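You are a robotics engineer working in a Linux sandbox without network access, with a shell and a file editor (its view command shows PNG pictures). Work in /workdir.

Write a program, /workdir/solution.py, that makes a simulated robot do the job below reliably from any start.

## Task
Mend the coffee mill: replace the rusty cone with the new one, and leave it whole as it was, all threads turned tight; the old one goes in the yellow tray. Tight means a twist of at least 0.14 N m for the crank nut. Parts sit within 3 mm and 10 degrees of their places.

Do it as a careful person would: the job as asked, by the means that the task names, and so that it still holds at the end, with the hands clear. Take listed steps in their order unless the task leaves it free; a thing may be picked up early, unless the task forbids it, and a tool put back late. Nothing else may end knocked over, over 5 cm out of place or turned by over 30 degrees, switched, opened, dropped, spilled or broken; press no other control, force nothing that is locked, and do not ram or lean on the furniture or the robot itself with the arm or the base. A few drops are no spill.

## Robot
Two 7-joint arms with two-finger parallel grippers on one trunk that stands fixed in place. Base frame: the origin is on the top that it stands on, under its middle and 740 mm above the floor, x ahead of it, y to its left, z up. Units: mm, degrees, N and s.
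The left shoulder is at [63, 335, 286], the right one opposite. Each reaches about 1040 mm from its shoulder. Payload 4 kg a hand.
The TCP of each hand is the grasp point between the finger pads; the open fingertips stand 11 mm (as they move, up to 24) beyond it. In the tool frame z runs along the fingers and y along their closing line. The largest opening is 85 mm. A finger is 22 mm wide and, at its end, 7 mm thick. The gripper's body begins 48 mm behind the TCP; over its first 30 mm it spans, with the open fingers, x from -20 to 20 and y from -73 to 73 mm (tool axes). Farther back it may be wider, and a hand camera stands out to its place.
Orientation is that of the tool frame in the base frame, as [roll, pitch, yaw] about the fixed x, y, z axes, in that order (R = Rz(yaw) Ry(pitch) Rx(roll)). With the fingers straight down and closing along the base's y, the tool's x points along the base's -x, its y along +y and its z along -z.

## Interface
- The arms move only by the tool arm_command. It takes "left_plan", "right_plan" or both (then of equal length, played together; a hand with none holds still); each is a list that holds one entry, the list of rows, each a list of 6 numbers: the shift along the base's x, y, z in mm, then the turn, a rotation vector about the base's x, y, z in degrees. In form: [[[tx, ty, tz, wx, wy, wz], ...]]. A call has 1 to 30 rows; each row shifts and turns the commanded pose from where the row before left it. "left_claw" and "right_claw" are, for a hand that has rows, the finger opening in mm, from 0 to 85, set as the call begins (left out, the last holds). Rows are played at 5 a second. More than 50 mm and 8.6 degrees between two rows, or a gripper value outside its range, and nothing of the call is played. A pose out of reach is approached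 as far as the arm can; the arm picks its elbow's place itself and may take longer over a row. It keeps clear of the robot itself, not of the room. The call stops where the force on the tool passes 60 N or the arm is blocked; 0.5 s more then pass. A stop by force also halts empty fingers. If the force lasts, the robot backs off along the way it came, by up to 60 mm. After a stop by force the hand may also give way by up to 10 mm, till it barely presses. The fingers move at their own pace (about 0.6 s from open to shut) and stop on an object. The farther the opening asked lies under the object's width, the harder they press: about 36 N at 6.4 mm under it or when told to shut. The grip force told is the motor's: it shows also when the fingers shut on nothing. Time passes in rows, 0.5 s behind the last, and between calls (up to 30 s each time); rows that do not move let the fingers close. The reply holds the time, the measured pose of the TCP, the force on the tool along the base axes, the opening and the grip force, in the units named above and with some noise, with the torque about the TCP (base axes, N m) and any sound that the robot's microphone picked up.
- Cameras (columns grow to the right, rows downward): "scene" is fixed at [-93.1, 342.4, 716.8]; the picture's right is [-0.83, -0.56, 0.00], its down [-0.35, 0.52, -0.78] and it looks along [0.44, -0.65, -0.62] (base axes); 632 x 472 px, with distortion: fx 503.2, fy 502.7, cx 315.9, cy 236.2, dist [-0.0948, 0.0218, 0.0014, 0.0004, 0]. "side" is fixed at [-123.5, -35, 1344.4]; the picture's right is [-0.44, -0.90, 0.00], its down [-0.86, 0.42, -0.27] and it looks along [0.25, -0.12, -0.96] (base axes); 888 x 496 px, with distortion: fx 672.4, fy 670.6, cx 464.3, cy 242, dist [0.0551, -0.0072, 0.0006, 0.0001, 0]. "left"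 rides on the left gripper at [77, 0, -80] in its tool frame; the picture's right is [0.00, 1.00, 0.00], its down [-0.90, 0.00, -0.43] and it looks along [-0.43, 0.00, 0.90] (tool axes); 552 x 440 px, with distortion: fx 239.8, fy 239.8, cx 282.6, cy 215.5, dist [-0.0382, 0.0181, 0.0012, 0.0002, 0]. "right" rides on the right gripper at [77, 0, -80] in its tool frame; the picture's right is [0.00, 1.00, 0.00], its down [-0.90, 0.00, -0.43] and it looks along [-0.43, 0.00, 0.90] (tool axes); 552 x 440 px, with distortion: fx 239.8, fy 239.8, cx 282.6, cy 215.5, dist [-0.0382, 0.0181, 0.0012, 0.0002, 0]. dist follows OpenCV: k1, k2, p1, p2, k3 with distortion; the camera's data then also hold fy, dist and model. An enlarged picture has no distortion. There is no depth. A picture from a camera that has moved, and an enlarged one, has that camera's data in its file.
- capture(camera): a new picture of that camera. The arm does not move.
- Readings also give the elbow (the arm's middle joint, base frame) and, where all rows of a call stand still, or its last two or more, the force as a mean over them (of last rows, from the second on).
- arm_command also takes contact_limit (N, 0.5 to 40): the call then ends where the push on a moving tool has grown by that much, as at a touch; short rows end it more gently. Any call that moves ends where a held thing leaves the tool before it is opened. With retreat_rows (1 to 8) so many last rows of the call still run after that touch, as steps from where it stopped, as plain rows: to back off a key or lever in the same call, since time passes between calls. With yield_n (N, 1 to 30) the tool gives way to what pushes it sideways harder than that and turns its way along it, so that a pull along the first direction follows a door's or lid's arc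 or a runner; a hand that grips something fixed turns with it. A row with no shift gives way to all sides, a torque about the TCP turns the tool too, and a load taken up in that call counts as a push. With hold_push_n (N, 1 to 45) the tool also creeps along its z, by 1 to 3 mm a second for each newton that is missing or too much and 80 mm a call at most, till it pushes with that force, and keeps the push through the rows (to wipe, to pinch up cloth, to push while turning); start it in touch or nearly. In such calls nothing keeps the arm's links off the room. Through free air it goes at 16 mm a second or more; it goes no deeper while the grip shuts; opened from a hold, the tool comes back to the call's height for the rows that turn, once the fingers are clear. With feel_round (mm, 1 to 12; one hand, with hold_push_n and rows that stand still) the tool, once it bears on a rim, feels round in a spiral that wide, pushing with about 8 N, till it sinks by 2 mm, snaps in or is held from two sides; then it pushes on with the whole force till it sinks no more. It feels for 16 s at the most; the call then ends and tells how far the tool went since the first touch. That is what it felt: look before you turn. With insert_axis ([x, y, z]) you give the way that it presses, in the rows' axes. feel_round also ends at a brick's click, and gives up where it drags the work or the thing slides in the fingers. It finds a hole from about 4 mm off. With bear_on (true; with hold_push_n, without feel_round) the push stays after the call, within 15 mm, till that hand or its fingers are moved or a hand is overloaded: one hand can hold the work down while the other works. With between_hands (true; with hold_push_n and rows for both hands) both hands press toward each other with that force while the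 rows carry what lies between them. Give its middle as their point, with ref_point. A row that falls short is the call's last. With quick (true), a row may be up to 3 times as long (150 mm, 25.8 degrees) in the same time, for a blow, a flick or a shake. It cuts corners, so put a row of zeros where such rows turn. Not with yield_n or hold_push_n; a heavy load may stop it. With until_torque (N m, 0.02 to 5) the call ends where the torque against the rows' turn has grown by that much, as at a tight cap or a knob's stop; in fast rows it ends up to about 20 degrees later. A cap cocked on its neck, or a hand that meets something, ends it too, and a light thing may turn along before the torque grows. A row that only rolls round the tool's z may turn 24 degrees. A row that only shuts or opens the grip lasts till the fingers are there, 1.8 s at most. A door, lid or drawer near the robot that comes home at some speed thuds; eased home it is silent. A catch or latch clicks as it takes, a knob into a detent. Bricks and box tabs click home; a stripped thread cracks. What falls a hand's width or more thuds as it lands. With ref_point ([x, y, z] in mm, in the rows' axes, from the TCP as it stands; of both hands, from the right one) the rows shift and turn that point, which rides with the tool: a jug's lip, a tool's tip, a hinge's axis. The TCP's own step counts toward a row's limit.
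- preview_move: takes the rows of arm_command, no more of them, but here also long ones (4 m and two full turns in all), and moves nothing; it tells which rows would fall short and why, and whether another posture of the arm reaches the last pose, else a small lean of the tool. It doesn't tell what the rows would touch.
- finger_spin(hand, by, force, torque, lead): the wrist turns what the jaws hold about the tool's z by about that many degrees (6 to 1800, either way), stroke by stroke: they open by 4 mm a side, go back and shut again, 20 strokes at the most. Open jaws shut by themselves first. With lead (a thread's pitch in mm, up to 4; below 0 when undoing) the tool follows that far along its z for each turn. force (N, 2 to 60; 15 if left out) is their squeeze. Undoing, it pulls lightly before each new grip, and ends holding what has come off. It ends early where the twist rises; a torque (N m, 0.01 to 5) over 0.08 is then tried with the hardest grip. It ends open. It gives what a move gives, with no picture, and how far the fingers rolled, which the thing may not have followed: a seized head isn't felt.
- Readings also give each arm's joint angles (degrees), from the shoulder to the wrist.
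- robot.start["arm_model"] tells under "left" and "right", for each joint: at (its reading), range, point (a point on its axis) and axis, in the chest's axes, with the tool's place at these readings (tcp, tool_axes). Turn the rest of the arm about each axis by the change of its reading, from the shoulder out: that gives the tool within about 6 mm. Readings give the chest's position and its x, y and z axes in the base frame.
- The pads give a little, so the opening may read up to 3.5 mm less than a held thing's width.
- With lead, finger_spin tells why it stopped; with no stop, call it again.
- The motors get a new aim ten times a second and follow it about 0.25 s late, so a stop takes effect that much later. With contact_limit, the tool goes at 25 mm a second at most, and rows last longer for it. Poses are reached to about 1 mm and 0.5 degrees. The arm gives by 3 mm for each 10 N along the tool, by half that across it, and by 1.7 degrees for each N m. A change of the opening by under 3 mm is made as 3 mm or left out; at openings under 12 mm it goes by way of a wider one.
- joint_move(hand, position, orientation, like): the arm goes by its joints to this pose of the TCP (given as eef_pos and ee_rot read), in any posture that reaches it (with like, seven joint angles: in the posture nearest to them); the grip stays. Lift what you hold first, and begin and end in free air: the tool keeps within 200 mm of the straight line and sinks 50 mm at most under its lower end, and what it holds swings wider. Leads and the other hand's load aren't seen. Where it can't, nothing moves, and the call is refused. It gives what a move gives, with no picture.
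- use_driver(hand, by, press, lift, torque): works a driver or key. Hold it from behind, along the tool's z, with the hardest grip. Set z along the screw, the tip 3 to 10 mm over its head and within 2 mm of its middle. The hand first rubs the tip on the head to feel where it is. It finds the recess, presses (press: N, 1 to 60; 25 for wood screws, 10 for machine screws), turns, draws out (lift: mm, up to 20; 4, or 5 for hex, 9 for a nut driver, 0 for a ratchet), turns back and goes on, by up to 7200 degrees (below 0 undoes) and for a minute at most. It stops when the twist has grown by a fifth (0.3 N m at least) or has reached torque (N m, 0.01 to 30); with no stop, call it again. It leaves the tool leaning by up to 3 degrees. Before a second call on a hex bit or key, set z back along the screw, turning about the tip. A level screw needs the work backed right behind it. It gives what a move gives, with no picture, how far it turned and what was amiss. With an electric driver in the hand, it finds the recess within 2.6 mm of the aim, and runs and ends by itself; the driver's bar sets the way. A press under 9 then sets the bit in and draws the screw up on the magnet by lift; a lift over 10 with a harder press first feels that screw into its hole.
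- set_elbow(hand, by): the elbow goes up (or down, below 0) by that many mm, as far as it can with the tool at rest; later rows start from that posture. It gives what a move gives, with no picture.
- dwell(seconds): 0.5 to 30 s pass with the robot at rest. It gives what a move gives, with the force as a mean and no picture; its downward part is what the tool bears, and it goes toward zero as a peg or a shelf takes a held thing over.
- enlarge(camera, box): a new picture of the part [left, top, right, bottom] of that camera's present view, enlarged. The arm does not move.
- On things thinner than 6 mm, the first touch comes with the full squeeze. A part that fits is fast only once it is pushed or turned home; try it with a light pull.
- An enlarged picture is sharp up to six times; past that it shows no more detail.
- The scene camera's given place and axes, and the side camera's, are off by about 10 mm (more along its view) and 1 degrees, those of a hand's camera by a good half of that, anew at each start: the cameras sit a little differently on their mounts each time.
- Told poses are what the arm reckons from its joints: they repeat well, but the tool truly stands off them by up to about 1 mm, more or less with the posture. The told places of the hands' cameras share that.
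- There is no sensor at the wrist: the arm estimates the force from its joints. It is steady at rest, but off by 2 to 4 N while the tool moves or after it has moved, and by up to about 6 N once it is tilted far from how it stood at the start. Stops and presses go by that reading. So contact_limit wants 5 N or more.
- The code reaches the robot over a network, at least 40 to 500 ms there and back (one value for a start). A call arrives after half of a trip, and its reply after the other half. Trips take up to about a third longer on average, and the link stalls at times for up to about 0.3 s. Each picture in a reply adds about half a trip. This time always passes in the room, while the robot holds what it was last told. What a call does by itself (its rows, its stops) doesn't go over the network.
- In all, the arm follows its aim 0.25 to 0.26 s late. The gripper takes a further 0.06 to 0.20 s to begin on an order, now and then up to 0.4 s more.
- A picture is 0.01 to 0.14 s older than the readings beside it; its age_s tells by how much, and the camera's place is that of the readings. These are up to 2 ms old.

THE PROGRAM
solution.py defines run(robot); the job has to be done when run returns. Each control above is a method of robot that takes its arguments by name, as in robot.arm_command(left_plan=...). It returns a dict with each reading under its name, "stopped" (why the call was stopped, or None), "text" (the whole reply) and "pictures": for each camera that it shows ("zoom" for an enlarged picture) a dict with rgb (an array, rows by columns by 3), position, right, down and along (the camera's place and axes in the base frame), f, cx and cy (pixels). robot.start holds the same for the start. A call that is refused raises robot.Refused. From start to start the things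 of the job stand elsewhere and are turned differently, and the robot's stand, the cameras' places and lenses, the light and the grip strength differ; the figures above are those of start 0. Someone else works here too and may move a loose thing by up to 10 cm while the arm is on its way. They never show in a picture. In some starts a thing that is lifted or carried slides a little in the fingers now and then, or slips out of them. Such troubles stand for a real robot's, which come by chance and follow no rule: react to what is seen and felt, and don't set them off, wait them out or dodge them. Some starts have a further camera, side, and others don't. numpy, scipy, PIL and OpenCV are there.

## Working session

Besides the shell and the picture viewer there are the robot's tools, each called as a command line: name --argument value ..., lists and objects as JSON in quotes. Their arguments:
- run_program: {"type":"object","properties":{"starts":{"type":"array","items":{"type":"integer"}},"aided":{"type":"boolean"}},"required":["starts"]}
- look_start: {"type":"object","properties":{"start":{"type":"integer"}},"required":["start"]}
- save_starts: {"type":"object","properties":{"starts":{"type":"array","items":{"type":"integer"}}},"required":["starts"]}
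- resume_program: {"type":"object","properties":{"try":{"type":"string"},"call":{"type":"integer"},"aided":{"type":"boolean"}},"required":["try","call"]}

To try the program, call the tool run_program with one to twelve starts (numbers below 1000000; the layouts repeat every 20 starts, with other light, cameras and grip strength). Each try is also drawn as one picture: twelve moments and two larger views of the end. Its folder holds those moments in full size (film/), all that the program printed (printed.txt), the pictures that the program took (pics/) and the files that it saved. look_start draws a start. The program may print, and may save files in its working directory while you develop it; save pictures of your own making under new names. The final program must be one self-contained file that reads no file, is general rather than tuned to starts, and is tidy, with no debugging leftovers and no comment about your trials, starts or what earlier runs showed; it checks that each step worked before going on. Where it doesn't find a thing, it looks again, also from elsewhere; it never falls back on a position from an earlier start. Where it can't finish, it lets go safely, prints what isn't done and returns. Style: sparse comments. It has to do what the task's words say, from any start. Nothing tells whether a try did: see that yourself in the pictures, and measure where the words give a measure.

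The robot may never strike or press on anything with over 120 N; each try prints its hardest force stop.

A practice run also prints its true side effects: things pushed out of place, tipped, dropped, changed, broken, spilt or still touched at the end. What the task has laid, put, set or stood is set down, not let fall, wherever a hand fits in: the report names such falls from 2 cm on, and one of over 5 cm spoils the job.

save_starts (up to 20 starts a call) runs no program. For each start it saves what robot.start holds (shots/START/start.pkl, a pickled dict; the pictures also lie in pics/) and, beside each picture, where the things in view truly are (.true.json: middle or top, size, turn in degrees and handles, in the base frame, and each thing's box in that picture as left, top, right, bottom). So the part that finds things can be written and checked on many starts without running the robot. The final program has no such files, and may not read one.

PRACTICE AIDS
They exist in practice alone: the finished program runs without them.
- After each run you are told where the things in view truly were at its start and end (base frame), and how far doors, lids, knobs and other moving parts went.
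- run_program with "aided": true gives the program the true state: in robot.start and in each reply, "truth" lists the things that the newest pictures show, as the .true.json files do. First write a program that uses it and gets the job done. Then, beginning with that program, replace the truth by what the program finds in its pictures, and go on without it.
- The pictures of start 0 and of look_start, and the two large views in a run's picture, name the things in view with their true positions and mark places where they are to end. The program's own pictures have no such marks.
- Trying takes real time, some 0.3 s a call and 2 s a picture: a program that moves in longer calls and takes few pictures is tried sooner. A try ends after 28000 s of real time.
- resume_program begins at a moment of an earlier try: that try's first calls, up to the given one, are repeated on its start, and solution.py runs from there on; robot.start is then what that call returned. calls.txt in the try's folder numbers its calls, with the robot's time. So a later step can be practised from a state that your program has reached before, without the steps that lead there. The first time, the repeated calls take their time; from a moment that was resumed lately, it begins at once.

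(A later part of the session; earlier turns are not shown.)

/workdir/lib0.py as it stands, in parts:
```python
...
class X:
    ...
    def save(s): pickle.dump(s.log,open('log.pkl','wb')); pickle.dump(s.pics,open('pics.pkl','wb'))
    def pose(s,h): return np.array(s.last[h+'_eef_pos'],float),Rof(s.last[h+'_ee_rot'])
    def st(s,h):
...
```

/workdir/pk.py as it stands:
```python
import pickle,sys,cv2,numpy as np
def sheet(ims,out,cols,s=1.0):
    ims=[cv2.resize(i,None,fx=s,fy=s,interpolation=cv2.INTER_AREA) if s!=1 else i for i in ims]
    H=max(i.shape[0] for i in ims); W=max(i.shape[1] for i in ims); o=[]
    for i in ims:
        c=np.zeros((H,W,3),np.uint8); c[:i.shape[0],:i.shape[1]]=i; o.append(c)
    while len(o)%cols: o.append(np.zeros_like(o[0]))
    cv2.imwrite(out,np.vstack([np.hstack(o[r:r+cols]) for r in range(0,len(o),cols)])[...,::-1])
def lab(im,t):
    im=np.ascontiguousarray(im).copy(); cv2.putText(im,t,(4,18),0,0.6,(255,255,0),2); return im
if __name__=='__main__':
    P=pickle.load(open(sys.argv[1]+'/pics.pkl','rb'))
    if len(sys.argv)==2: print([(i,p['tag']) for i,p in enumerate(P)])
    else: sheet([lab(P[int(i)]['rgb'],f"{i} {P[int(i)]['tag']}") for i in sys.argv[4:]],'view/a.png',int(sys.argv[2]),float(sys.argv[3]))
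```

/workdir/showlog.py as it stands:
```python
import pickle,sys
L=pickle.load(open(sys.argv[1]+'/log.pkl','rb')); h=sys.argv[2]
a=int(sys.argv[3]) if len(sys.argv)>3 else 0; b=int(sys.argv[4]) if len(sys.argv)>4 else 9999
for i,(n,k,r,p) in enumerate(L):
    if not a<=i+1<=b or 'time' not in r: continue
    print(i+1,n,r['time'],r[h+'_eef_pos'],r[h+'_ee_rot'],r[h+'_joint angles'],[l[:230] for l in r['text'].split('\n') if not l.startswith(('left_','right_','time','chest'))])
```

run_program --starts '[20,22,24,27,29,34]' --aided true

```text
start 20: the program ran to its end; ended at 42 s after 30 calls; force stops 0; side effects: none; picture: runs/012_start20/film.png
truly, at the start (base frame, mm): coffee mill middle [214.0, -219.0, 63.0], turned -64.0 degrees; new cone middle [251.0, 8.0, 17.0], turned 30.0 degrees; bridge bar middle [214.0, -219.0, 93.0], turned -63.0 degrees; mill crank middle [178.0, -237.0, 121.0], turned -153.0 degrees; crank nut middle [214.0, -219.0, 125.0], turned -64.0 degrees; rusty cone middle [214.0, -219.0, 67.0], turned -64.0 degrees; scrap top [242.0, -406.0, 4.0], turned -107.0 degrees; leaflet middle [491.0, -301.0, 133.0], turned -107.0 degrees; fondue lid middle [447.0, 42.0, 15.0], turned -90.0 degrees; splash guard middle [572.0, 12.0, 12.0], turned -90.0 degrees; white fondue fork middle [462.0, 199.0, 15.0], turned 0.0 degrees; yellow fondue fork middle [426.0, 199.0, 15.0], turned 0.0 degrees; blue fondue fork middle [498.0, 199.0, 15.0], turned 0.0 degrees; yellow tray middle [242.0, -406.0, 11.0], turned -107.0 degrees; green fondue fork middle [534.0, 199.0, 15.0], turned 0.0 degrees
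truly, at the end (base frame, mm): coffee mill middle [214.0, -219.0, 63.0], turned -64.0 degrees; new cone middle [251.0, 8.0, 17.0], turned 30.0 degrees; bridge bar middle [214.0, -219.0, 93.0], turned -63.0 degrees; mill crank middle [178.0, -237.0, 121.0], turned -153.0 degrees; crank nut middle [214.0, -219.0, 125.0], turned -64.0 degrees; rusty cone middle [214.0, -219.0, 67.0], turned -64.0 degrees; scrap top [242.0, -406.0, 4.0], turned -107.0 degrees; fondue lid middle [447.0, 42.0, 15.0], turned -90.0 degrees; yellow fondue fork middle [426.0, 199.0, 15.0], turned 0.0 degrees; white fondue fork middle [462.0, 199.0, 15.0], turned 0.0 degrees; blue fondue fork middle [498.0, 199.0, 15.0], turned 0.0 degrees; splash guard middle [572.0, 12.0, 12.0], turned -90.0 degrees; fork rest middle [482.0, 192.0, 6.0], turned -90.0 degrees; leaflet middle [491.0, -301.0, 133.0], turned -107.0 degrees; green fondue fork middle [534.0, 199.0, 15.0], turned 0.0 degrees; yellow tray middle [242.0, -406.0, 11.0], turned -107.0 degrees
left [41.9, -5.5, 5.3, 85.4, 0.6, 99.9, -36.3] [34.1, 360.1, 705.0]
left [41.9, -5.4, 5.3, 85.3, 0.6, 99.9, -36.2] [35.2, 360.1, 705.0]
right [63.0, -6.4, 23.4, 85.9, 2.3, 100.0, -39.2] [45.0, -372.1, 704.0]
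right [63.0, -6.4, 23.4, 85.9, 2.3, 100.0, -39.2] [45.0, -372.1, 704.0]
left [74.5, 39.6, 8.5, 60.8, -5.8, 80.1, -72.9] [137.0, 71.9, 609.0]
left [55.1, 22.4, -5.5, 104.0, 2.9, 53.7, -2.6] [156.0, 202.0, 674.9] 49.209465742111206

start 22: the program ran to its end; ended at 31 s after 30 calls; force stops 0; side effects: none; picture: runs/012_start22/film.png
truly, at the start (base frame, mm): coffee mill middle [133.0, -117.0, 63.0], turned -89.0 degrees; new cone middle [38.0, 156.0, 17.0], turned -170.0 degrees; bridge bar middle [133.0, -117.0, 93.0], turned -89.0 degrees; mill crank middle [93.0, -118.0, 121.0], turned -179.0 degrees; crank nut middle [133.0, -117.0, 125.0], turned -89.0 degrees; rusty cone middle [133.0, -117.0, 67.0], turned -89.0 degrees; scrap top [297.0, -26.0, 4.0], turned -56.0 degrees; leaflet middle [473.0, 154.0, 133.0], turned -63.0 degrees; yellow tray middle [297.0, -26.0, 11.0], turned -56.0 degrees
truly, at the end (base frame, mm): coffee mill middle [133.0, -117.0, 63.0], turned -89.0 degrees; new cone middle [38.0, 156.0, 17.0], turned -170.0 degrees; bridge bar middle [133.0, -117.0, 93.0], turned -89.0 degrees; mill crank middle [93.0, -118.0, 121.0], turned -179.0 degrees; crank nut middle [133.0, -117.0, 125.0], turned -89.0 degrees; rusty cone middle [133.0, -117.0, 67.0], turned -89.0 degrees; scrap top [297.0, -26.0, 4.0], turned -56.0 degrees; fondue lid middle [180.0, 381.0, 15.0], turned -45.0 degrees; yellow tray middle [297.0, -26.0, 11.0], turned -56.0 degrees; yellow fondue fork middle [55.0, 478.0, 15.0], turned 45.0 degrees; white fondue fork middle [80.0, 503.0, 15.0], turned 45.0 degrees; blue fondue fork middle [106.0, 528.0, 15.0], turned 45.0 degrees; fork rest middle [99.0, 512.0, 6.0], turned -45.0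 degrees; leaflet middle [473.0, 154.0, 133.0], turned -63.0 degrees
left [33.1, -4.9, -2.1, 84.9, -0.5, 100.1, -35.5] [32.0, 354.1, 705.0]
left [33.1, -4.9, -2.1, 84.9, -0.5, 100.2, -35.3] [32.8, 354.1, 705.0]
right [86.3, -8.9, 41.4, 86.4, 5.7, 100.2, -44.2] [63.2, -391.9, 701.8]
right [86.3, -8.9, 41.4, 86.4, 5.7, 100.2, -44.2] [63.2, -391.9, 701.8]
left [74.5, 23.5, -2.8, 88.5, 1.3, 67.9, -76.7] [110.1, 169.9, 672.0]
left [64.7, -1.3, -31.7, 134.6, -0.6, 46.5, 1.5] [60.0, 343.9, 706.3] 41.58794331550598

start 24: the program ran to its end; ended at 30 s after 30 calls; force stops 0; side effects: none; picture: runs/012_start24/film.png
truly, at the start (base frame, mm): coffee mill middle [195.0, -64.0, 63.0], turned -100.0 degrees; new cone middle [319.0, -182.0, 17.0], turned 114.0 degrees; bridge bar middle [195.0, -64.0, 93.0], turned -100.0 degrees; mill crank middle [155.0, -57.0, 121.0], turned 171.0 degrees; crank nut middle [195.0, -64.0, 125.0], turned -100.0 degrees; rusty cone middle [195.0, -64.0, 67.0], turned -100.0 degrees; scrap top [229.0, -207.0, 4.0], turned -89.0 degrees; leaflet middle [526.0, -197.0, 133.0], turned -110.0 degrees; fondue lid middle [497.0, 142.0, 15.0], turned -90.0 degrees; yellow tray middle [229.0, -207.0, 11.0], turned -89.0 degrees; splash guard middle [622.0, 112.0, 12.0], turned -90.0 degrees
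truly, at the end (base frame, mm): coffee mill middle [195.0, -64.0, 63.0], turned -100.0 degrees; new cone middle [319.0, -182.0, 17.0], turned 114.0 degrees; bridge bar middle [195.0, -64.0, 93.0], turned -100.0 degrees; mill crank middle [155.0, -57.0, 121.0], turned 171.0 degrees; crank nut middle [195.0, -64.0, 125.0], turned -100.0 degrees; rusty cone middle [195.0, -64.0, 67.0], turned -100.0 degrees; scrap top [229.0, -207.0, 4.0], turned -89.0 degrees; yellow tray middle [229.0, -207.0, 11.0], turned -89.0 degrees; leaflet middle [526.0, -197.0, 133.0], turned -110.0 degrees; fondue lid middle [497.0, 142.0, 15.0], turned -90.0 degrees
left [47.1, -5.7, 9.6, 85.7, 1.0, 99.9, -37.6] [36.1, 364.0, 705.0]
left [47.1, -5.6, 9.6, 85.6, 0.9, 99.9, -37.5] [36.9, 363.2, 704.9]
right [51.3, -5.4, 13.6, 85.2, 1.2, 100.1, -37.5] [40.0, -363.0, 705.0]
right [51.3, -5.4, 13.6, 85.2, 1.2, 100.1, -37.5] [40.0, -363.0, 705.0]
left [79.7, 19.3, 18.6, 95.6, -6.7, 66.3, -68.1] [91.0, 193.2, 682.0]
left [65.0, 47.2, 4.5, 57.6, -3.2, 75.3, 2.5] [196.0, 52.0, 571.0] 41.83796763420105

start 27: the program ran to its end; ended at 31 s after 28 calls; force stops 0; side effects: none; picture: runs/012_start27/film.png
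truly, at the start (base frame, mm): coffee mill middle [182.0, 110.0, 63.0], turned -10.0 degrees; new cone middle [42.0, 216.0, 17.0], turned 123.0 degrees; bridge bar middle [182.0, 110.0, 93.0], turned -10.0 degrees; mill crank middle [175.0, 70.0, 121.0], turned -100.0 degrees; crank nut middle [182.0, 110.0, 125.0], turned -10.0 degrees; rusty cone middle [182.0, 110.0, 67.0], turned -10.0 degrees; scrap top [355.0, -19.0, 4.0], turned -46.0 degrees; leaflet middle [438.0, 238.0, 133.0], turned -60.0 degrees; splash guard middle [290.0, 519.0, 12.0], turned -45.0 degrees; yellow tray middle [355.0, -19.0, 11.0], turned -46.0 degrees; fondue lid middle [180.0, 452.0, 15.0], turned -45.0 degrees; fondue pot middle [251.0, 671.0, 28.0], turned -45.0 degrees; green fondue fork middle [131.0, 625.0, 15.0], turned 45.0 degrees; blue fondue fork middle [106.0, 599.0, 15.0], turned 45.0 degrees; white fondue fork middle [80.0, 574.0, 15.0], turned 45.0 degrees; yellow fondue fork middle [55.0, 548.0, 15.0], turned 45.0 degrees
truly, at the end (base frame, mm): coffee mill middle [182.0, 110.0, 63.0], turned -10.0 degrees; new cone middle [42.0, 216.0, 17.0], turned 123.0 degrees; bridge bar middle [182.0, 110.0, 93.0], turned -10.0 degrees; mill crank middle [175.0, 70.0, 121.0], turned -100.0 degrees; crank nut middle [182.0, 110.0, 125.0], turned -10.0 degrees; rusty cone middle [182.0, 110.0, 67.0], turned -10.0 degrees; scrap top [355.0, -19.0, 4.0], turned -46.0 degrees; fondue lid middle [180.0, 452.0, 15.0], turned -45.0 degrees; leaflet middle [438.0, 238.0, 133.0], turned -60.0 degrees; yellow fondue fork middle [55.0, 548.0, 15.0], turned 45.0 degrees; yellow tray middle [355.0, -19.0, 11.0], turned -46.0 degrees; white fondue fork middle [80.0, 574.0, 15.0],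 turned 45.0 degrees; splash guard middle [290.0, 519.0, 12.0], turned -45.0 degrees; blue fondue fork middle [106.0, 599.0, 15.0], turned 45.0 degrees; fork rest middle [99.0, 582.0, 6.0], turned -45.0 degrees; green fondue fork middle [131.0, 625.0, 15.0], turned 45.0 degrees
left [31.4, -4.8, -4.1, 84.8, -0.1, 100.2, -35.4] [31.9, 353.0, 704.9]
left [31.3, -4.9, -4.0, 84.8, -0.2, 100.2, -35.3] [32.1, 353.9, 705.2]
right [54.0, -5.7, 15.7, 85.5, 1.4, 100.0, -37.9] [41.0, -365.9, 705.0]
right [54.0, -5.7, 15.7, 85.5, 1.4, 100.0, -37.9] [41.0, -365.9, 705.0]
right [63.6, 26.1, -22.6, 86.6, 10.4, 69.4, 66.6] [146.9, -168.9, 665.1]
['right hand out of reach, approached as far as the arm can: row 4 (row 4: the arm would meet the other arm; short by 15.0 mm and 1.0 degrees)']
right [81.6, 34.3, -7.4, 76.8, 4.6, 69.2, -4.6] [100.0, -96.9, 634.0] 35.81728792190552

start 29: the program ran to its end; ended at 30 s after 30 calls; force stops 0; side effects: none; picture: runs/012_start29/film.png
truly, at the start (base frame, mm): coffee mill middle [169.0, -51.0, 63.0], turned -113.0 degrees; new cone middle [489.0, 55.0, 17.0], turned -119.0 degrees; bridge bar middle [169.0, -51.0, 93.0], turned -113.0 degrees; mill crank middle [132.0, -35.0, 121.0], turned 157.0 degrees; crank nut middle [169.0, -51.0, 125.0], turned -113.0 degrees; rusty cone middle [169.0, -51.0, 67.0], turned -113.0 degrees; scrap top [210.0, -226.0, 4.0], turned -98.0 degrees; leaflet middle [508.0, -226.0, 133.0], turned -105.0 degrees; yellow tray middle [210.0, -226.0, 11.0], turned -98.0 degrees; fondue lid middle [497.0, 192.0, 15.0], turned -90.0 degrees; yellow fondue fork middle [476.0, 349.0, 15.0], turned 0.0 degrees; splash guard middle [622.0, 162.0, 12.0], turned -90.0 degrees; white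 fondue fork middle [512.0, 349.0, 15.0], turned 0.0 degrees
truly, at the end (base frame, mm): coffee mill middle [169.0, -51.0, 63.0], turned -113.0 degrees; new cone middle [489.0, 55.0, 17.0], turned -119.0 degrees; bridge bar middle [169.0, -51.0, 93.0], turned -113.0 degrees; mill crank middle [132.0, -35.0, 121.0], turned 157.0 degrees; crank nut middle [169.0, -51.0, 125.0], turned -113.0 degrees; rusty cone middle [169.0, -51.0, 67.0], turned -113.0 degrees; scrap top [210.0, -226.0, 4.0], turned -98.0 degrees; splash guard middle [622.0, 162.0, 12.0], turned -90.0 degrees; fondue lid middle [497.0, 192.0, 15.0], turned -90.0 degrees; leaflet middle [508.0, -226.0, 133.0], turned -105.0 degrees; white fondue fork middle [512.0, 349.0, 15.0], turned 0.0 degrees; blue fondue fork middle [548.0, 349.0, 15.0], turned 0.0 degrees; yellow fondue fork middle [476.0, 349.0, 15.0], turned 0.0 degrees; green fondue fork middle [584.0, 349.0, 15.0], turned 0.0 degrees; fork rest middle [532.0, 342.0, 6.0], turned -90.0 degrees; fondue pot middle [702.0, 297.0, 28.0], turned -90.0 degrees
left [21.1, -5.0, -13.0, 84.8, -0.9, 99.9, -34.2] [25.9, 349.1, 705.0]
left [21.1, -5.1, -13.0, 84.9, -0.9, 99.8, -34.1] [25.9, 349.1, 705.0]
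right [68.5, -6.8, 27.7, 85.9, 3.4, 100.1, -40.3] [48.9, -376.0, 703.9]
right [68.5, -6.8, 27.7, 85.9, 3.4, 100.1, -40.3] [48.9, -376.0, 703.9]
left [59.6, 17.0, -12.0, 98.9, 3.6, 64.2, -78.9] [127.1, 227.9, 688.9]
left [26.5, 39.2, -10.7, 74.6, 7.1, 67.3, -5.1] [300.1, 216.0, 613.0] 39.310853719711304

start 34: the program ran to its end; ended at 37 s after 30 calls; force stops 0; side effects: none; picture: runs/012_start34/film.png
truly, at the start (base frame, mm): coffee mill middle [189.0, 81.0, 63.0], turned -131.0 degrees; new cone middle [405.0, 122.0, 17.0], turned 176.0 degrees; bridge bar middle [189.0, 81.0, 93.0], turned -131.0 degrees; mill crank middle [158.0, 107.0, 121.0], turned 139.0 degrees; crank nut middle [189.0, 81.0, 125.0], turned -131.0 degrees; rusty cone middle [189.0, 81.0, 67.0], turned -131.0 degrees; scrap top [209.0, -147.0, 4.0], turned 95.0 degrees; blue fondue fork middle [498.0, 349.0, 15.0], turned 0.0 degrees; white fondue fork middle [462.0, 349.0, 15.0], turned 0.0 degrees; green fondue fork middle [534.0, 349.0, 15.0], turned 0.0 degrees; yellow fondue fork middle [426.0, 349.0, 15.0], turned 0.0 degrees; fork rest middle [482.0, 342.0, 6.0], turned -90.0 degrees; fondue slate middle [497.0, 577.0, 34.0], turned -90.0 degrees; fondue pot middle [652.0, 297.0, 28.0], turned -90.0 degrees; leaflet middle [478.0, -171.0, 133.0], turned -104.0 degrees; fondue lid middle [447.0, 192.0, 15.0], turned -90.0 degrees
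truly, at the end (base frame, mm): coffee mill middle [189.0, 81.0, 63.0], turned -131.0 degrees; new cone middle [405.0, 122.0, 17.0], turned 176.0 degrees; bridge bar middle [189.0, 81.0, 93.0], turned -131.0 degrees; mill crank middle [158.0, 107.0, 121.0], turned 139.0 degrees; crank nut middle [189.0, 81.0, 125.0], turned -131.0 degrees; rusty cone middle [189.0, 81.0, 67.0], turned -131.0 degrees; scrap top [209.0, -147.0, 4.0], turned 95.0 degrees; fondue lid middle [447.0, 192.0, 15.0], turned -90.0 degrees; splash guard middle [572.0, 162.0, 12.0], turned -90.0 degrees; yellow fondue fork middle [426.0, 349.0, 15.0], turned 0.0 degrees; white fondue fork middle [462.0, 349.0, 15.0], turned 0.0 degrees; blue fondue fork middle [498.0, 349.0, 15.0], turned 0.0 degrees; green fondue fork middle [534.0, 349.0, 15.0], turned 0.0 degrees; fork rest middle [482.0, 342.0, 6.0], turned -90.0 degrees; fondue pot middle [652.0, 297.0, 28.0], turned -90.0 degrees; leaflet middle [478.0, -171.0, 133.0], turned -104.0 degrees
left [40.1, -5.0, 3.6, 84.9, 0.4, 100.2, -36.4] [36.1, 357.0, 704.9]
left [40.0, -5.0, 3.7, 85.0, 0.3, 100.2, -36.5] [36.1, 357.0, 704.9]
right [42.0, -5.4, 5.4, 85.4, 0.4, 99.9, -36.6] [35.1, -360.2, 705.1]
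right [42.0, -5.4, 5.4, 85.4, 0.4, 99.9, -36.6] [35.1, -360.2, 705.1]
right [53.2, 24.4, -34.2, 91.9, 14.6, 67.7, 62.3] [168.0, -197.2, 670.0]
right [49.6, 46.9, -6.7, 58.8, 5.1, 74.5, -2.8] [263.0, -99.9, 573.9] 39.91656231880188
```

```bash
cd /workdir; ls runs
```

```text
002_start0
003_start5
004_start5
005_start5
006_start5
007_start5
008_start5
009_start5
010_start5
011_start5
012_start20
012_start22
012_start24
012_start27
012_start29
012_start34
```

```bash
cd /workdir
python3 - <<'E'
from pk import *
ims=[]
for s in (20,22,27,29):
    P=pickle.load(open(f'runs/012_start{s}/pics.pkl','rb'))
    ims+=[lab(p['rgb'],f"{s} {p['hand']}") for p in P if p['tag']=='wide']
P=pickle.load(open(f'runs/012_start22/pics.pkl','rb'))
ims+=[lab(p['rgb'],p['tag']) for p in P if p['tag'].startswith('finger') or p['tag']=='new']
sheet(ims,'view/a.png',4,0.9)
E
```

```text
(no output)
```

View /workdir/view/a.png

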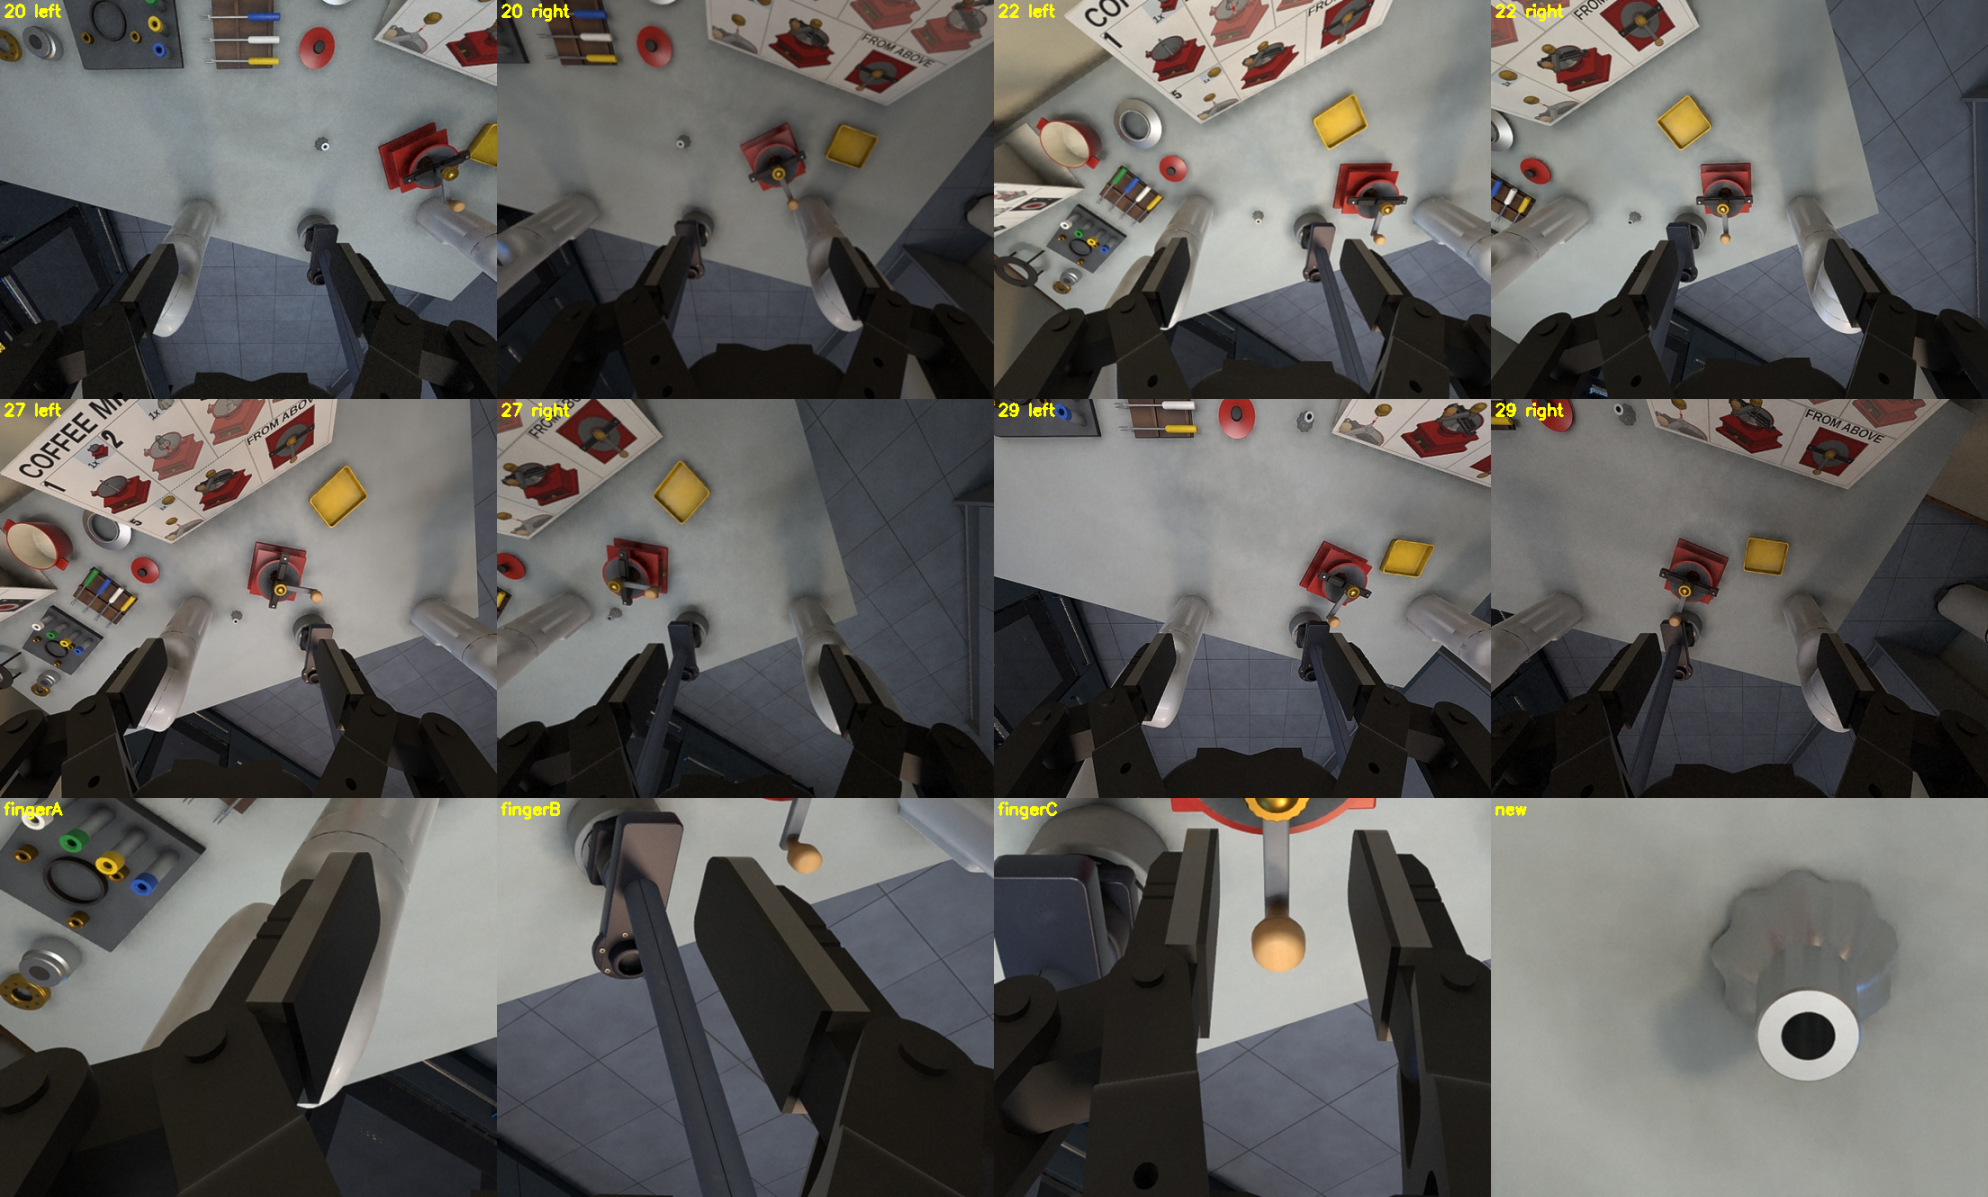

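```bash
mkdir -p /workdir/src; cd /workdir; cat > src/a_geom.py <<'E'
"""Mend the coffee mill: take it apart, swap the cone, and build it up again.

Things are found by fitting edge models of them to the hand cameras' pictures.
A pose is a 4 x 4 matrix. The tool's yaw is the way that its camera side points.
"""
import cv2
import numpy as np
from scipy import ndimage
from scipy.spatial import ConvexHull
from scipy.spatial.transform import Rotation

X, Y, Z = np.eye(3)


# ---------------------------------------------------------------- geometry

def wrap(angle, period=360.0):
    return (angle + period / 2) % period - period / 2


def unit(v):
    return v / np.maximum(np.linalg.norm(v, axis=-1, keepdims=True), 1e-9)


def turn(vector):
    return Rotation.from_rotvec(vector, degrees=True).as_matrix()


def rotvec(R):
    return Rotation.from_matrix(R[:3, :3]).as_rotvec(degrees=True)


def frame(position=(0, 0, 0), R=np.eye(3)):
    T = np.eye(4)
    T[:3, :3], T[:3, 3] = R, position
    return T


def inverse(T):
    return frame(-T[:3, :3].T @ T[:3, 3], T[:3, :3].T)


def apply(T, points):
    return np.asarray(points, float) @ T[:3, :3].T + T[:3, 3]


def shifted(T, by):
    return frame(T[:3, 3] + by, T[:3, :3])


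def bearing(v):
    return float(np.degrees(np.arctan2(v[1], v[0])))


def heading(angle):
    return turn(Z * angle)[:, 0]


def between(a, b):
    """The least turn from direction a to direction b, as a rotation vector."""
    axis = np.cross(a, b)
    return unit(axis) * np.degrees(np.arctan2(np.linalg.norm(axis), np.dot(a, b)))


def lean(T):
    return float(np.degrees(np.arccos(np.clip(T[2, 2], -1, 1))))


def apart(A, B):
    return float(np.linalg.norm(A[:3, 3] - B[:3, 3]))


def ring(radius, z, x=0.0, y=0.0, n=32):
    a = np.arange(n) * 2 * np.pi / n
    return np.c_[x + radius * np.cos(a), y + radius * np.sin(a), np.full(n, float(z))]


def square(half_x, half_y, z, x=0.0, y=0.0):
    return np.array([[x + i * half_x, y + j * half_y, z] for i, j in ((1, 1), (-1, 1), (-1, -1), (1, -1))], float)


def block(half_x, half_y, z0, z1, x=0.0, y=0.0):
    return np.vstack([square(half_x, half_y, z0, x, y), square(half_x, half_y, z1, x, y)])


def lathe(profile, x=0.0, y=0.0, n=32):
    return np.vstack([ring(r, z, x, y, n) for r, z in profile])


class Shape:
    """Convex solids (smooth ones show only their outline) and closed marks on upper or lower faces."""

    def __init__(self, solids=(), smooth=(), marks=(), under=(), blind=()):
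        corners, edges, self.planes = [], [], []
        count = 0
        for points, kind in [(p, 2) for p in solids] + [(p, 1) for p in smooth] + [(p, 0) for p in blind]:
            hull = ConvexHull(points)
            self.planes.append(np.unique(hull.equations.round(4), axis=0))
            for i, (simplex, others) in enumerate(zip(hull.simplices, hull.neighbors)):
                for k, j in enumerate(others):
                    m, n = hull.equations[i, :3], hull.equations[j, :3]
                    if kind and j > i and m @ n < 0.99999:
                        edges.append([*(np.delete(simplex, k) + count), *m, *n, kind == 2 and m @ n < 0.8])
            corners.append(points)
            count += len(points)
        self.bulk = np.vstack(corners) if corners else np.zeros((0, 3))
        for points, normal in [(p, Z) for p in marks] + [(p, -Z) for p in under]:
            n = len(points)
            edges += [[count + i, count + (i + 1) % n, *normal, *normal, True] for i in range(n)]
            corners.append(points)
            count += n
        edges = np.array(edges, float).reshape(-1, 9)
        self.corners = np.vstack(corners)
        self.ends = edges[:, :2].astype(int)
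        self.normals = edges[:, 2:5], edges[:, 5:8]
        self.sharp = edges[:, 8] > 0
        low, high = self.corners.min(0), self.corners.max(0)
        self.middle, self.radius = (low + high) / 2, np.linalg.norm(high - low) / 2

    def outline(self, eye, step):
        """Points, about `step` mm apart, of the edges that face the eye, with the edges' directions."""
        a, b = self.corners[self.ends[:, 0]], self.corners[self.ends[:, 1]]
        one, two = (((eye - a) * n).sum(1) > 0 for n in self.normals)
        shown = np.flatnonzero((one != two) | (self.sharp & one & two))
        length = np.linalg.norm(b[shown] - a[shown], axis=1)
        end = np.cumsum(length)
        at = np.arange(step / 2, end[-1] if len(end) else 0, step)
        i = np.searchsorted(end, at)
        edge, part = shown[i], 1 - (end[i] - at) / length[i]
        along = b[edge] - a[edge]
        return a[edge] + part[:, None] * along, unit(along), edge, part

    def hides(self, points, eye, margin=-0.2):
        hidden = np.zeros(len(points), bool)
        for planes in self.planes:
            depth = points @ planes[:, :3].T + planes[:, 3] - margin
            slope = (eye - points) @ planes[:, :3].T
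            t = -depth / np.where(np.abs(slope) < 1e-9, 1e-9, slope)
            enter = np.where(slope < 0, t, 0).max(1, initial=0)
            leave = np.where(slope >= 0, t, 1).min(1, initial=1)
            hidden |= enter < leave
        return hidden

    def holds(self, points, margin=0.0):
        inside = np.zeros(len(points), bool)
        for planes in self.planes:
            inside |= (points @ planes[:, :3].T + planes[:, 3] < margin).all(1)
        return inside
E
cat > src/c_vision.py <<'E'


# ---------------------------------------------------------------- fitting shapes to pictures

class View:
    """An undistorted picture, the pose of its camera, and what is known to stand in the way."""

    def __init__(self, picture, pose, screens=()):
        self.rgb = np.ascontiguousarray(picture["rgb"])
        self.pose, self.screens = pose, list(screens)
        self.f, self.centre = picture["f"], np.array([picture["cx"], picture["cy"]])
        self.size = np.array(self.rgb.shape[1::-1])
        self.tone = np.log(cv2.GaussianBlur(self.rgb.astype(np.float32), (0, 0), 0.8) + 12)
        r, g, b = np.moveaxis(self.tone, 2, 0)
        self.layers = np.dstack([(r + g + b) / 3, 0.8 * (r - g), 0.6 * (g - b)])
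        steps = np.linalg.norm(self.layers[:, 2:] - self.layers[:, :-2], axis=2) / 2
        self.faint = 0.008 + 3 * float(np.median(steps))

    @property
    def eye(self):
        return self.pose[:3, 3]

    def project(self, points):
        local = (points - self.eye) @ self.pose[:3, :3]
        return local[..., :2] / np.maximum(local[..., 2:], 1.0) * self.f + self.centre

    def covers(self, pixels, border=2):
        return ((pixels >= border) & (pixels <= self.size - 1 - border)).all(-1)

    def ray(self, pixels):
        flat = (np.asarray(pixels, float) - self.centre) / self.f
        return np.concatenate([flat, np.ones_like(flat[..., :1])], -1) @ self.pose[:3, :3].T

    def on_level(self, pixels, z):
        ray = self.ray(pixels)
        return self.eye + ray * ((z - self.eye[2]) / np.minimum(ray[..., 2:], -1e-3))

    def scale(self, point):
        """Pixels for each mm at that point."""
        return self.f / max((point - self.eye) @ self.pose[:3, 2], 20.0)

    def screened(self, points, screens=(), margin=0.6):
        hidden = np.zeros(len(points), bool)
        for shape, T in [*self.screens, *screens]:
            back = inverse(T)
            hidden |= shape.hides(apply(back, points), apply(back, self.eye), margin)
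        return hidden

    def edges(self, shape, T, screens=(), spacing=5.0):
        """Edge points of the shape that this view should show: place, direction, pixel, normal."""
        eye = apply(inverse(T), self.eye)
        step = max(spacing / self.scale(apply(T, shape.middle)), 0.3)
        local, along, edge, part = shape.outline(eye, step)
        points = apply(T, local)
        pixels = self.project(points)
        keep = np.flatnonzero(self.covers(pixels, 3))
        keep = keep[~shape.hides(local[keep], eye)]
        keep = keep[~self.screened(points[keep], screens)]
        run = self.project(apply(T, local[keep] + 0.1 * along[keep])) - pixels[keep]
        self.last = edge[keep], part[keep]
        return local[keep], pixels[keep], unit(run)[:, ::-1] * [1, -1]

    def profiles(self, pixels, normals, offsets):
        """Contrast across each edge point, at evenly spaced offsets along its normal."""
        gap = offsets[1] - offsets[0]
        reach = np.r_[offsets[0] - gap, offsets, offsets[-1] + gap]
        total = 0
        for side in (-1.5, 0, 1.5):
            start = pixels + side * normals[:, ::-1] * [1, -1]
            at = (start[:, None] + reach[:, None] * normals[:, None]).astype(np.float32)
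            total = total + cv2.remap(self.layers, at, None, cv2.INTER_LINEAR, borderMode=cv2.BORDER_REPLICATE)
        return np.linalg.norm(total[:, 2:] - total[:, :-2], axis=2) / (6 * gap)

    def peaks(self, pixels, normals, reach):
        """Where edges cross each normal, and how clear (0 to 1) each is."""
        offsets = np.arange(-np.ceil(reach) - 1, np.ceil(reach) + 1.5)
        contrast = self.profiles(pixels, normals, offsets)
        before, here, after = contrast[:, :-2], contrast[:, 1:-1], contrast[:, 2:]
        fine = 0.5 * (before - after) / np.minimum(before - 2 * here + after, -1e-9)
        clear = here ** 2 / (here ** 2 + self.faint ** 2) * (0.6 + 0.4 * here / (here + 0.1))
        return offsets[1:-1] + fine.clip(-0.5, 0.5), clear * ((here >= before) & (here > after))


def nudge(T, step, pivot):
    """T after a shift and a turn about the pivot, both in the axes of the frame `pivot`."""
    return pivot @ frame(step[:3], turn(step[3:])) @ inverse(pivot) @ T


def slopes(view, points, normals, pivot):
    """How far each edge point moves along its normal for each of nudge's six numbers."""
    R = view.pose[:3, :3]
    local = (points - view.eye) @ R
    depth = local[:, 2:]
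    push = np.c_[normals, -(normals * local[:, :2]).sum(1, keepdims=True) / depth] * view.f / depth
    push = push @ R.T @ pivot[:3, :3]
    return np.c_[push, np.cross(apply(inverse(pivot), points), push) * np.pi / 180]


def attraction(at, clear, offset, width):
    """The mean place of the edges near each offset, and how much to trust it."""
    pull = clear * np.exp(-0.5 * ((at - offset[:, None]) / width) ** 2)
    total = pull.sum(1)
    return (pull * at).sum(1) / (total + 1e-9), total / (total + 0.25)


def agreement(views, shape, T, screens=(), slack=0.35):
    """The share of the shape's edges that the pictures bear out, and their length in mm."""
    hits, length = [np.zeros(0)], 0.0
    for view in views:
        local, pixels, normals = view.edges(shape, T, screens)
        if len(local):
            scale = view.scale(apply(T, shape.middle))
            width = max(0.9, slack * scale)
            at, clear = view.peaks(pixels, normals, 2 * width)
            hits.append((clear * np.exp(-0.5 * (at / width) ** 2)).max(1))
            length = max(length, len(local) * max(5.0 / scale, 0.3))
    hits = np.concatenate(hits)
    return (float(hits.sum() / (len(hits) + 3)), length)


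def fit(views, shape, T, spread, reach=3.0, screens=(), axes=None, pivot=(0, 0, 0)):
    """Refine T. `spread` is how far each of its six numbers is expected to be off, in `axes`."""
    axes = np.eye(3) if axes is None else axes[:3, :3]
    spread = np.maximum(np.asarray(spread, float), 1e-4)
    moved = np.zeros(6)
    for stage_reach in (reach, min(reach / 2.5, 1.5), 0.5):
        found = []
        for view in views:
            local, pixels, normals = view.edges(shape, T, screens)
            if len(local):
                span = np.clip(stage_reach * view.scale(apply(T, shape.middle)), 2.0, 45.0)
                found.append((view, local, pixels, normals, span, *view.peaks(pixels, normals, 1.6 * span)))
        for narrow in (0.7, 0.7, 0.55, 0.45, 0.35, 0.3, 0.25, 0.25):
            about = frame(apply(T, pivot), axes)
            stiffness, force = np.diag(spread ** -2), -moved * spread ** -2
            for view, local, pixels, normals, span, at, clear in found:
                points = apply(T, local)
                offset = ((view.project(points) - pixels) * normals).sum(1)
                width = max(span * narrow, 0.8)
                goal, trust = attraction(at, clear, offset, width)
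                J = slopes(view, points, normals, about)
                weight = 0.15 * trust / width ** 2
                stiffness += (J.T * weight) @ J
                force += J.T @ (weight * (goal - offset))
            step = np.linalg.solve(stiffness, force)
            T, moved = nudge(T, step, about), moved + step
    return T
E
cat > dev.py <<'E'
import pickle, numpy as np, cv2, json, glob, sys
for f in ('a_geom','c_vision'): exec(open(f'/workdir/src/{f}.py').read())
from pk import sheet, lab
def toolpose(p):
    s=p['state'];h=p['hand']; return frame(s[h+'_eef_pos'],Rotation.from_euler('xyz',s[h+'_ee_rot'],degrees=True).as_matrix())
def told(p):
    U,_,V=np.linalg.svd(np.c_[p['right'],p['down'],p['along']]); return frame(p['position'],U@V)
def load(r): return pickle.load(open(glob.glob(f'/workdir/runs/{r}*/pics.pkl')[0],'rb'))
def draw(view,items,up=1,screens=()):
    im=cv2.resize(view.rgb,None,fx=up,fy=up,interpolation=cv2.INTER_CUBIC) if up!=1 else view.rgb.copy()
    for k,(shape,T) in enumerate(items):
        _,px,_=view.edges(shape,T,[i for j,i in enumerate(items) if j!=k]+list(screens),spacing=4/up)
        for u in px: im[int(round((u[1]+.5)*up-.5)),int(round((u[0]+.5)*up-.5))]=[(0,255,0),(0,255,255),(255,0,255),(255,255,0),(80,80,255)][k%5]
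    return im
E
python3 - <<'E'
from dev import *
for r in ('007','008','012_start20','012_start22','012_start24'):
    P=load(r)
    for h in ('left','right'):
        M=[inverse(toolpose(p))@told(p) for p in P if p['hand']==h]
        if M: print(r,h,np.mean([m[:3,3] for m in M],0).round(2),np.std([m[:3,3] for m in M],0).round(2),np.mean([m[:3,2] for m in M],0).round(4),np.mean([m[:3,0] for m in M],0).round(4),np.std([m[:3,2] for m in M],0).round(4), P[0]['f'])
E
```

```text
007 right [ 76.96  -0.2  -80.58] [0.3  0.26 0.19] [-4.307e-01  5.000e-04  9.025e-01] [1.4e-03 1.0e+00 1.0e-04] [0.0008 0.0007 0.0004] 588.7
008 right [ 77.03  -0.33 -80.58] [0.32 0.18 0.23] [-4.307e-01  5.000e-04  9.025e-01] [1.6e-03 1.0e+00 2.0e-04] [0.0008 0.0011 0.0004] 1183.8
012_start20 left [ 77.32   0.3  -79.6 ] [0.24 0.27 0.13] [-4.298e-01 -1.000e-04  9.029e-01] [-4.e-04  1.e+00 -0.e+00] [0.0007 0.001  0.0003] 235.5
012_start20 right [ 77.06   0.65 -80.54] [0. 0. 0.] [-0.4295 -0.001   0.903 ] [-1.6e-03  1.0e+00  3.0e-04] [0. 0. 0.] 235.5
012_start22 left [ 77.21   0.18 -79.52] [0.3  0.47 0.13] [-4.300e-01 -1.000e-04  9.028e-01] [2.e-04 1.e+00 2.e-04] [0.0004 0.0005 0.0002] 235.5
012_start22 right [ 77.36   0.52 -80.34] [0. 0. 0.] [-0.4309 -0.0013  0.9024] [-8.0e-04  1.0e+00  1.1e-03] [0. 0. 0.] 235.5
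012_start24 left [ 77.05   0.23 -79.66] [0.15 0.35 0.08] [-0.4307  0.0012  0.9025] [ 5.0e-04  1.0e+00 -1.1e-03] [0.0009 0.0006 0.0004] 235.5
012_start24 right [ 76.96   0.5  -80.45] [0.   0.   0.04] [-0.4315  0.0018  0.9021] [ 0.0013  1.     -0.0013] [0. 0. 0.] 235.5
```

```bash
cd /workdir; cat > geo.py <<'E'
from dev import *
from scipy.optimize import least_squares
NOM=frame([77,0,-80],np.array([[0,1,0],[-0.9026,0,-0.4305],[-0.4305,0,0.9026]]).T); U,_,V=np.linalg.svd(NOM[:3,:3]); NOM[:3,:3]=U@V
G=dict(base=64.,base_z=7.,top=59.,top_z0=43.,top_z=50.,rim=51.,rim_in=47.,rim_z=84.,lug=67.,lug_w=9.,lug_z0=76.,pin=59.,pin_r=3.,pin_z=93.,pin_t=2.,pin_top=95.,
 floor=18.5,floor_z=50.,sh_r=4.,sh_z=102.,sq=3.,sq_z=113.,th_r=3.,th_z=123.,tip_r=2.,tip_z=125.)
def mill(g):
    s=[block(g['base'],g['base'],0,g['base_z']),block(g['top'],g['top'],g['top_z0'],g['top_z'])]
    for k in (1,-1):
        s.append(block((g['lug']-51)/2,g['lug_w'],g['lug_z0'],g['rim_z'],k*(g['lug']+51)/2))
        s.append(lathe([(g['pin_r'],g['rim_z']),(g['pin_r'],g['pin_z']),(g['pin_t'],g['pin_top'])],k*g['pin'],n=16))
    bowl=lathe([(22,50),(g['rim']-1,g['rim_z']-4),(g['rim']-1,g['rim_z'])])
    return Shape(s,marks=[ring(g['rim'],g['rim_z'],n=64),ring(g['rim_in'],g['rim_z'],n=64)],blind=[bowl,block(52,52,7,44)])
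def shaft(g):
    return Shape([lathe([(g['sh_r'],50),(g['sh_r'],g['sh_z'])],n=16),block(g['sq'],g['sq'],g['sh_z'],g['sq_z']),lathe([(g['th_r'],g['sq_z']),(g['th_r'],g['th_z']),(g['tip_r'],g['tip_z'])],n=16)],marks=[ring(g['floor'],g['floor_z'])])
G.update(pad_w=11.,pad_t=7.3,pad_l=37.5,pad_y=0.,tip85=11.,tip30=23.,rub=1.5)
def pads(g,w):
    tip=np.interp(w,[30,85],[g['tip30'],g['tip85']]); y=w/2+g['pad_y']
    return Shape([block(g['pad_w'],g['pad_t']/2,tip-g['pad_l'],tip,0,k*(y+g['pad_t']/2)) for k in (1,-1)])
def bundle(obs,g,free,x0,poses,prior=None,rounds=(8,4,2.5,2),verbose=True):
    """obs: list of (view,[(builder,posekey)]); poses(x)->(dict key->T, list cam poses); free: geometry names"""
    x=np.r_[x0,[g[k] for k in free]]; n=len(x0); xs=x.copy()
    def build(x):
        gg=dict(g,**dict(zip(free,x[n:]))); key=tuple(x[n:]); 
        if key not in cache: cache[key]={}
        c=cache[key]
        for v,it in obs:
            for b,_ in it:
                if b not in c: c[b]=b(gg)
        return c,poses(x[:n])
    for reach in rounds:
        cache={}; S,(Ts,cams)=build(x); M=[]
        for i,(v,it) in enumerate(obs):
            v.pose=cams[i]
            for b,k in it:
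                T=Ts[k]; loc,px,nn=v.edges(S[b],T,[(S[b2],Ts[k2]) for b2,k2 in it if b2 is not b and b2 not in NOSCREEN and b not in NOSCREENED],spacing=4)
                if not len(loc): continue
                e,part=v.last; at,cl=v.peaks(px,nn,reach*1.5)
                sc=cl*np.exp(-.5*(at/(reach*.7))**2); j=sc.argmax(1); r=np.arange(len(j)); ok=sc[r,j]>0.2
                M.append((i,b,k,S[b].ends[e[ok]],part[ok],px[ok]+nn[ok]*at[r,j][ok,None],nn[ok]))
        def res(x):
            S,(Ts,cams)=build(x); o=[]
            for i,b,k,ends,part,q,nn in M:
                v=obs[i][0]; v.pose=cams[i]; c=S[b].corners
                p=c[ends[:,0]]+part[:,None]*(c[ends[:,1]]-c[ends[:,0]])
                o.append(((v.project(apply(Ts[k],p))-q)*nn).sum(1))
            o.append((x[n:]-xs[n:])*0.3)
            if prior is not None: o.append(prior(x[:n]))
            return np.concatenate(o)
        for it in range(4):
            r0=res(x); J=np.stack([(res(x+np.eye(len(x))[j]*1e-3)-r0)/1e-3 for j in range(len(x))],1)
            w=1/(1+(r0/(reach*.3))**2); nm=sum(len(m[4]) for m in M); w[nm:]=1
            x=x-np.linalg.solve((J.T*w)@J+1e-4*np.eye(len(x)),J.T@(w*r0))
        if verbose: print(reach,nm,'med',np.median(abs(res(x)[:nm])).round(3))
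    S,(Ts,cams)=build(x)
    for (v,_),c in zip(obs,cams): v.pose=c
    g.update({k:round(float(a),2) for k,a in zip(free,x[n:])})
    return x[:n],S,Ts
NOSCREEN=set(); NOSCREENED={shaft}
def T6(x): return frame(x[:3],turn(x[3:6]))
def T3(x,z=0): return frame([x[0],x[1],z],turn(Z*x[2]))
E
cat > g1.py <<'E'
from geo import *
P=load('008'); ids=[2,4,6,8,10,12,3,5,7,9,11,13]
pf=lambda g:pads(g,85.1)
obs=[(View(P[i],told(P[i])),[(mill,'m'),(shaft,'m')]+([(pf,i)] if P[i]['tag']=='bare' else [])) for i in ids]
obs2=[(v,[a for a in it if a[0] is not pf]) for v,it in obs]
for mode in ('told','tool'):
    g=dict(G)
    def poses(x):
        return {'m':T3(x[:3])},[(told(P[i]) if mode=='told' else toolpose(P[i])@NOM)@T6(x[3:9]) for i in ids]
    x=np.r_[181.2,-23.5,-87,np.zeros(6)]
    x,S,Ts=bundle(obs2[:6],g,[],x,poses,rounds=(16,10),verbose=False)
    free=[k for k in G if not k.startswith(('pad','tip8','tip3','rub')) and k not in('rim_z','floor_z')]
    x,S,Ts=bundle(obs2,g,free,x,poses,rounds=(10,6,4,2.5))
    print(mode,x.round(2),g)
sheet([draw(obs2[k][0],[(S[mill],Ts['m'])]) if k<6 else draw(obs2[k][0],[(S[shaft],Ts['m'])]) for k in (0,1,3,5,6,9)],'view/a.png',3)
E
time python3 g1.py
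```

```text
10 11055 med 0.776
6 10732 med 0.576
4 10708 med 0.549
2.5 10278 med 0.5
told [ 1.8086e+02 -2.3540e+01 -8.6570e+01 -7.4000e-01  8.1000e-01 -1.2000e+00
 -7.1000e-01  1.8000e-01  2.6000e-01] {'base': 62.88, 'base_z': 5.04, 'top': 57.62, 'top_z0': 43.14, 'top_z': 51.01, 'rim': 51.76, 'rim_in': 47.75, 'rim_z': 84.0, 'lug': 66.84, 'lug_w': 8.85, 'lug_z0': 77.08, 'pin': 58.76, 'pin_r': 3.06, 'pin_z': 93.86, 'pin_t': 2.29, 'pin_top': 95.55, 'floor': 18.77, 'floor_z': 50.0, 'sh_r': 4.09, 'sh_z': 102.69, 'sq': 2.98, 'sq_z': 113.9, 'th_r': 3.09, 'th_z': 123.72, 'tip_r': 2.09, 'tip_z': 125.38, 'pad_w': 11.0, 'pad_t': 7.3, 'pad_l': 37.5, 'pad_y': 0.0, 'tip85': 11.0, 'tip30': 23.0, 'rub': 1.5}
10 11031 med 0.757
6 10748 med 0.571
4 10723 med 0.483
2.5 10560 med 0.42
tool [ 1.8119e+02 -2.3350e+01 -8.6830e+01 -2.6000e-01  1.4500e+00  1.5200e+00
 -5.4000e-01  7.0000e-02  3.3000e-01] {'base': 61.94, 'base_z': 2.98, 'top': 56.82, 'top_z0': 43.42, 'top_z': 51.19, 'rim': 50.83, 'rim_in': 46.9, 'rim_z': 84.0, 'lug': 65.51, 'lug_w': 8.56, 'lug_z0': 76.51, 'pin': 57.87, 'pin_r': 3.06, 'pin_z': 93.63, 'pin_t': 2.24, 'pin_top': 95.02, 'floor': 18.53, 'floor_z': 50.0, 'sh_r': 4.04, 'sh_z': 102.34, 'sq': 2.93, 'sq_z': 113.37, 'th_r': 3.03, 'th_z': 123.28, 'tip_r': 2.03, 'tip_z': 124.85, 'pad_w': 11.0, 'pad_t': 7.3, 'pad_l': 37.5, 'pad_y': 0.0, 'tip85': 11.0, 'tip30': 23.0, 'rub': 1.5}
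real	0m8.844s
user	0m12.146s
sys	0m0.163s
```

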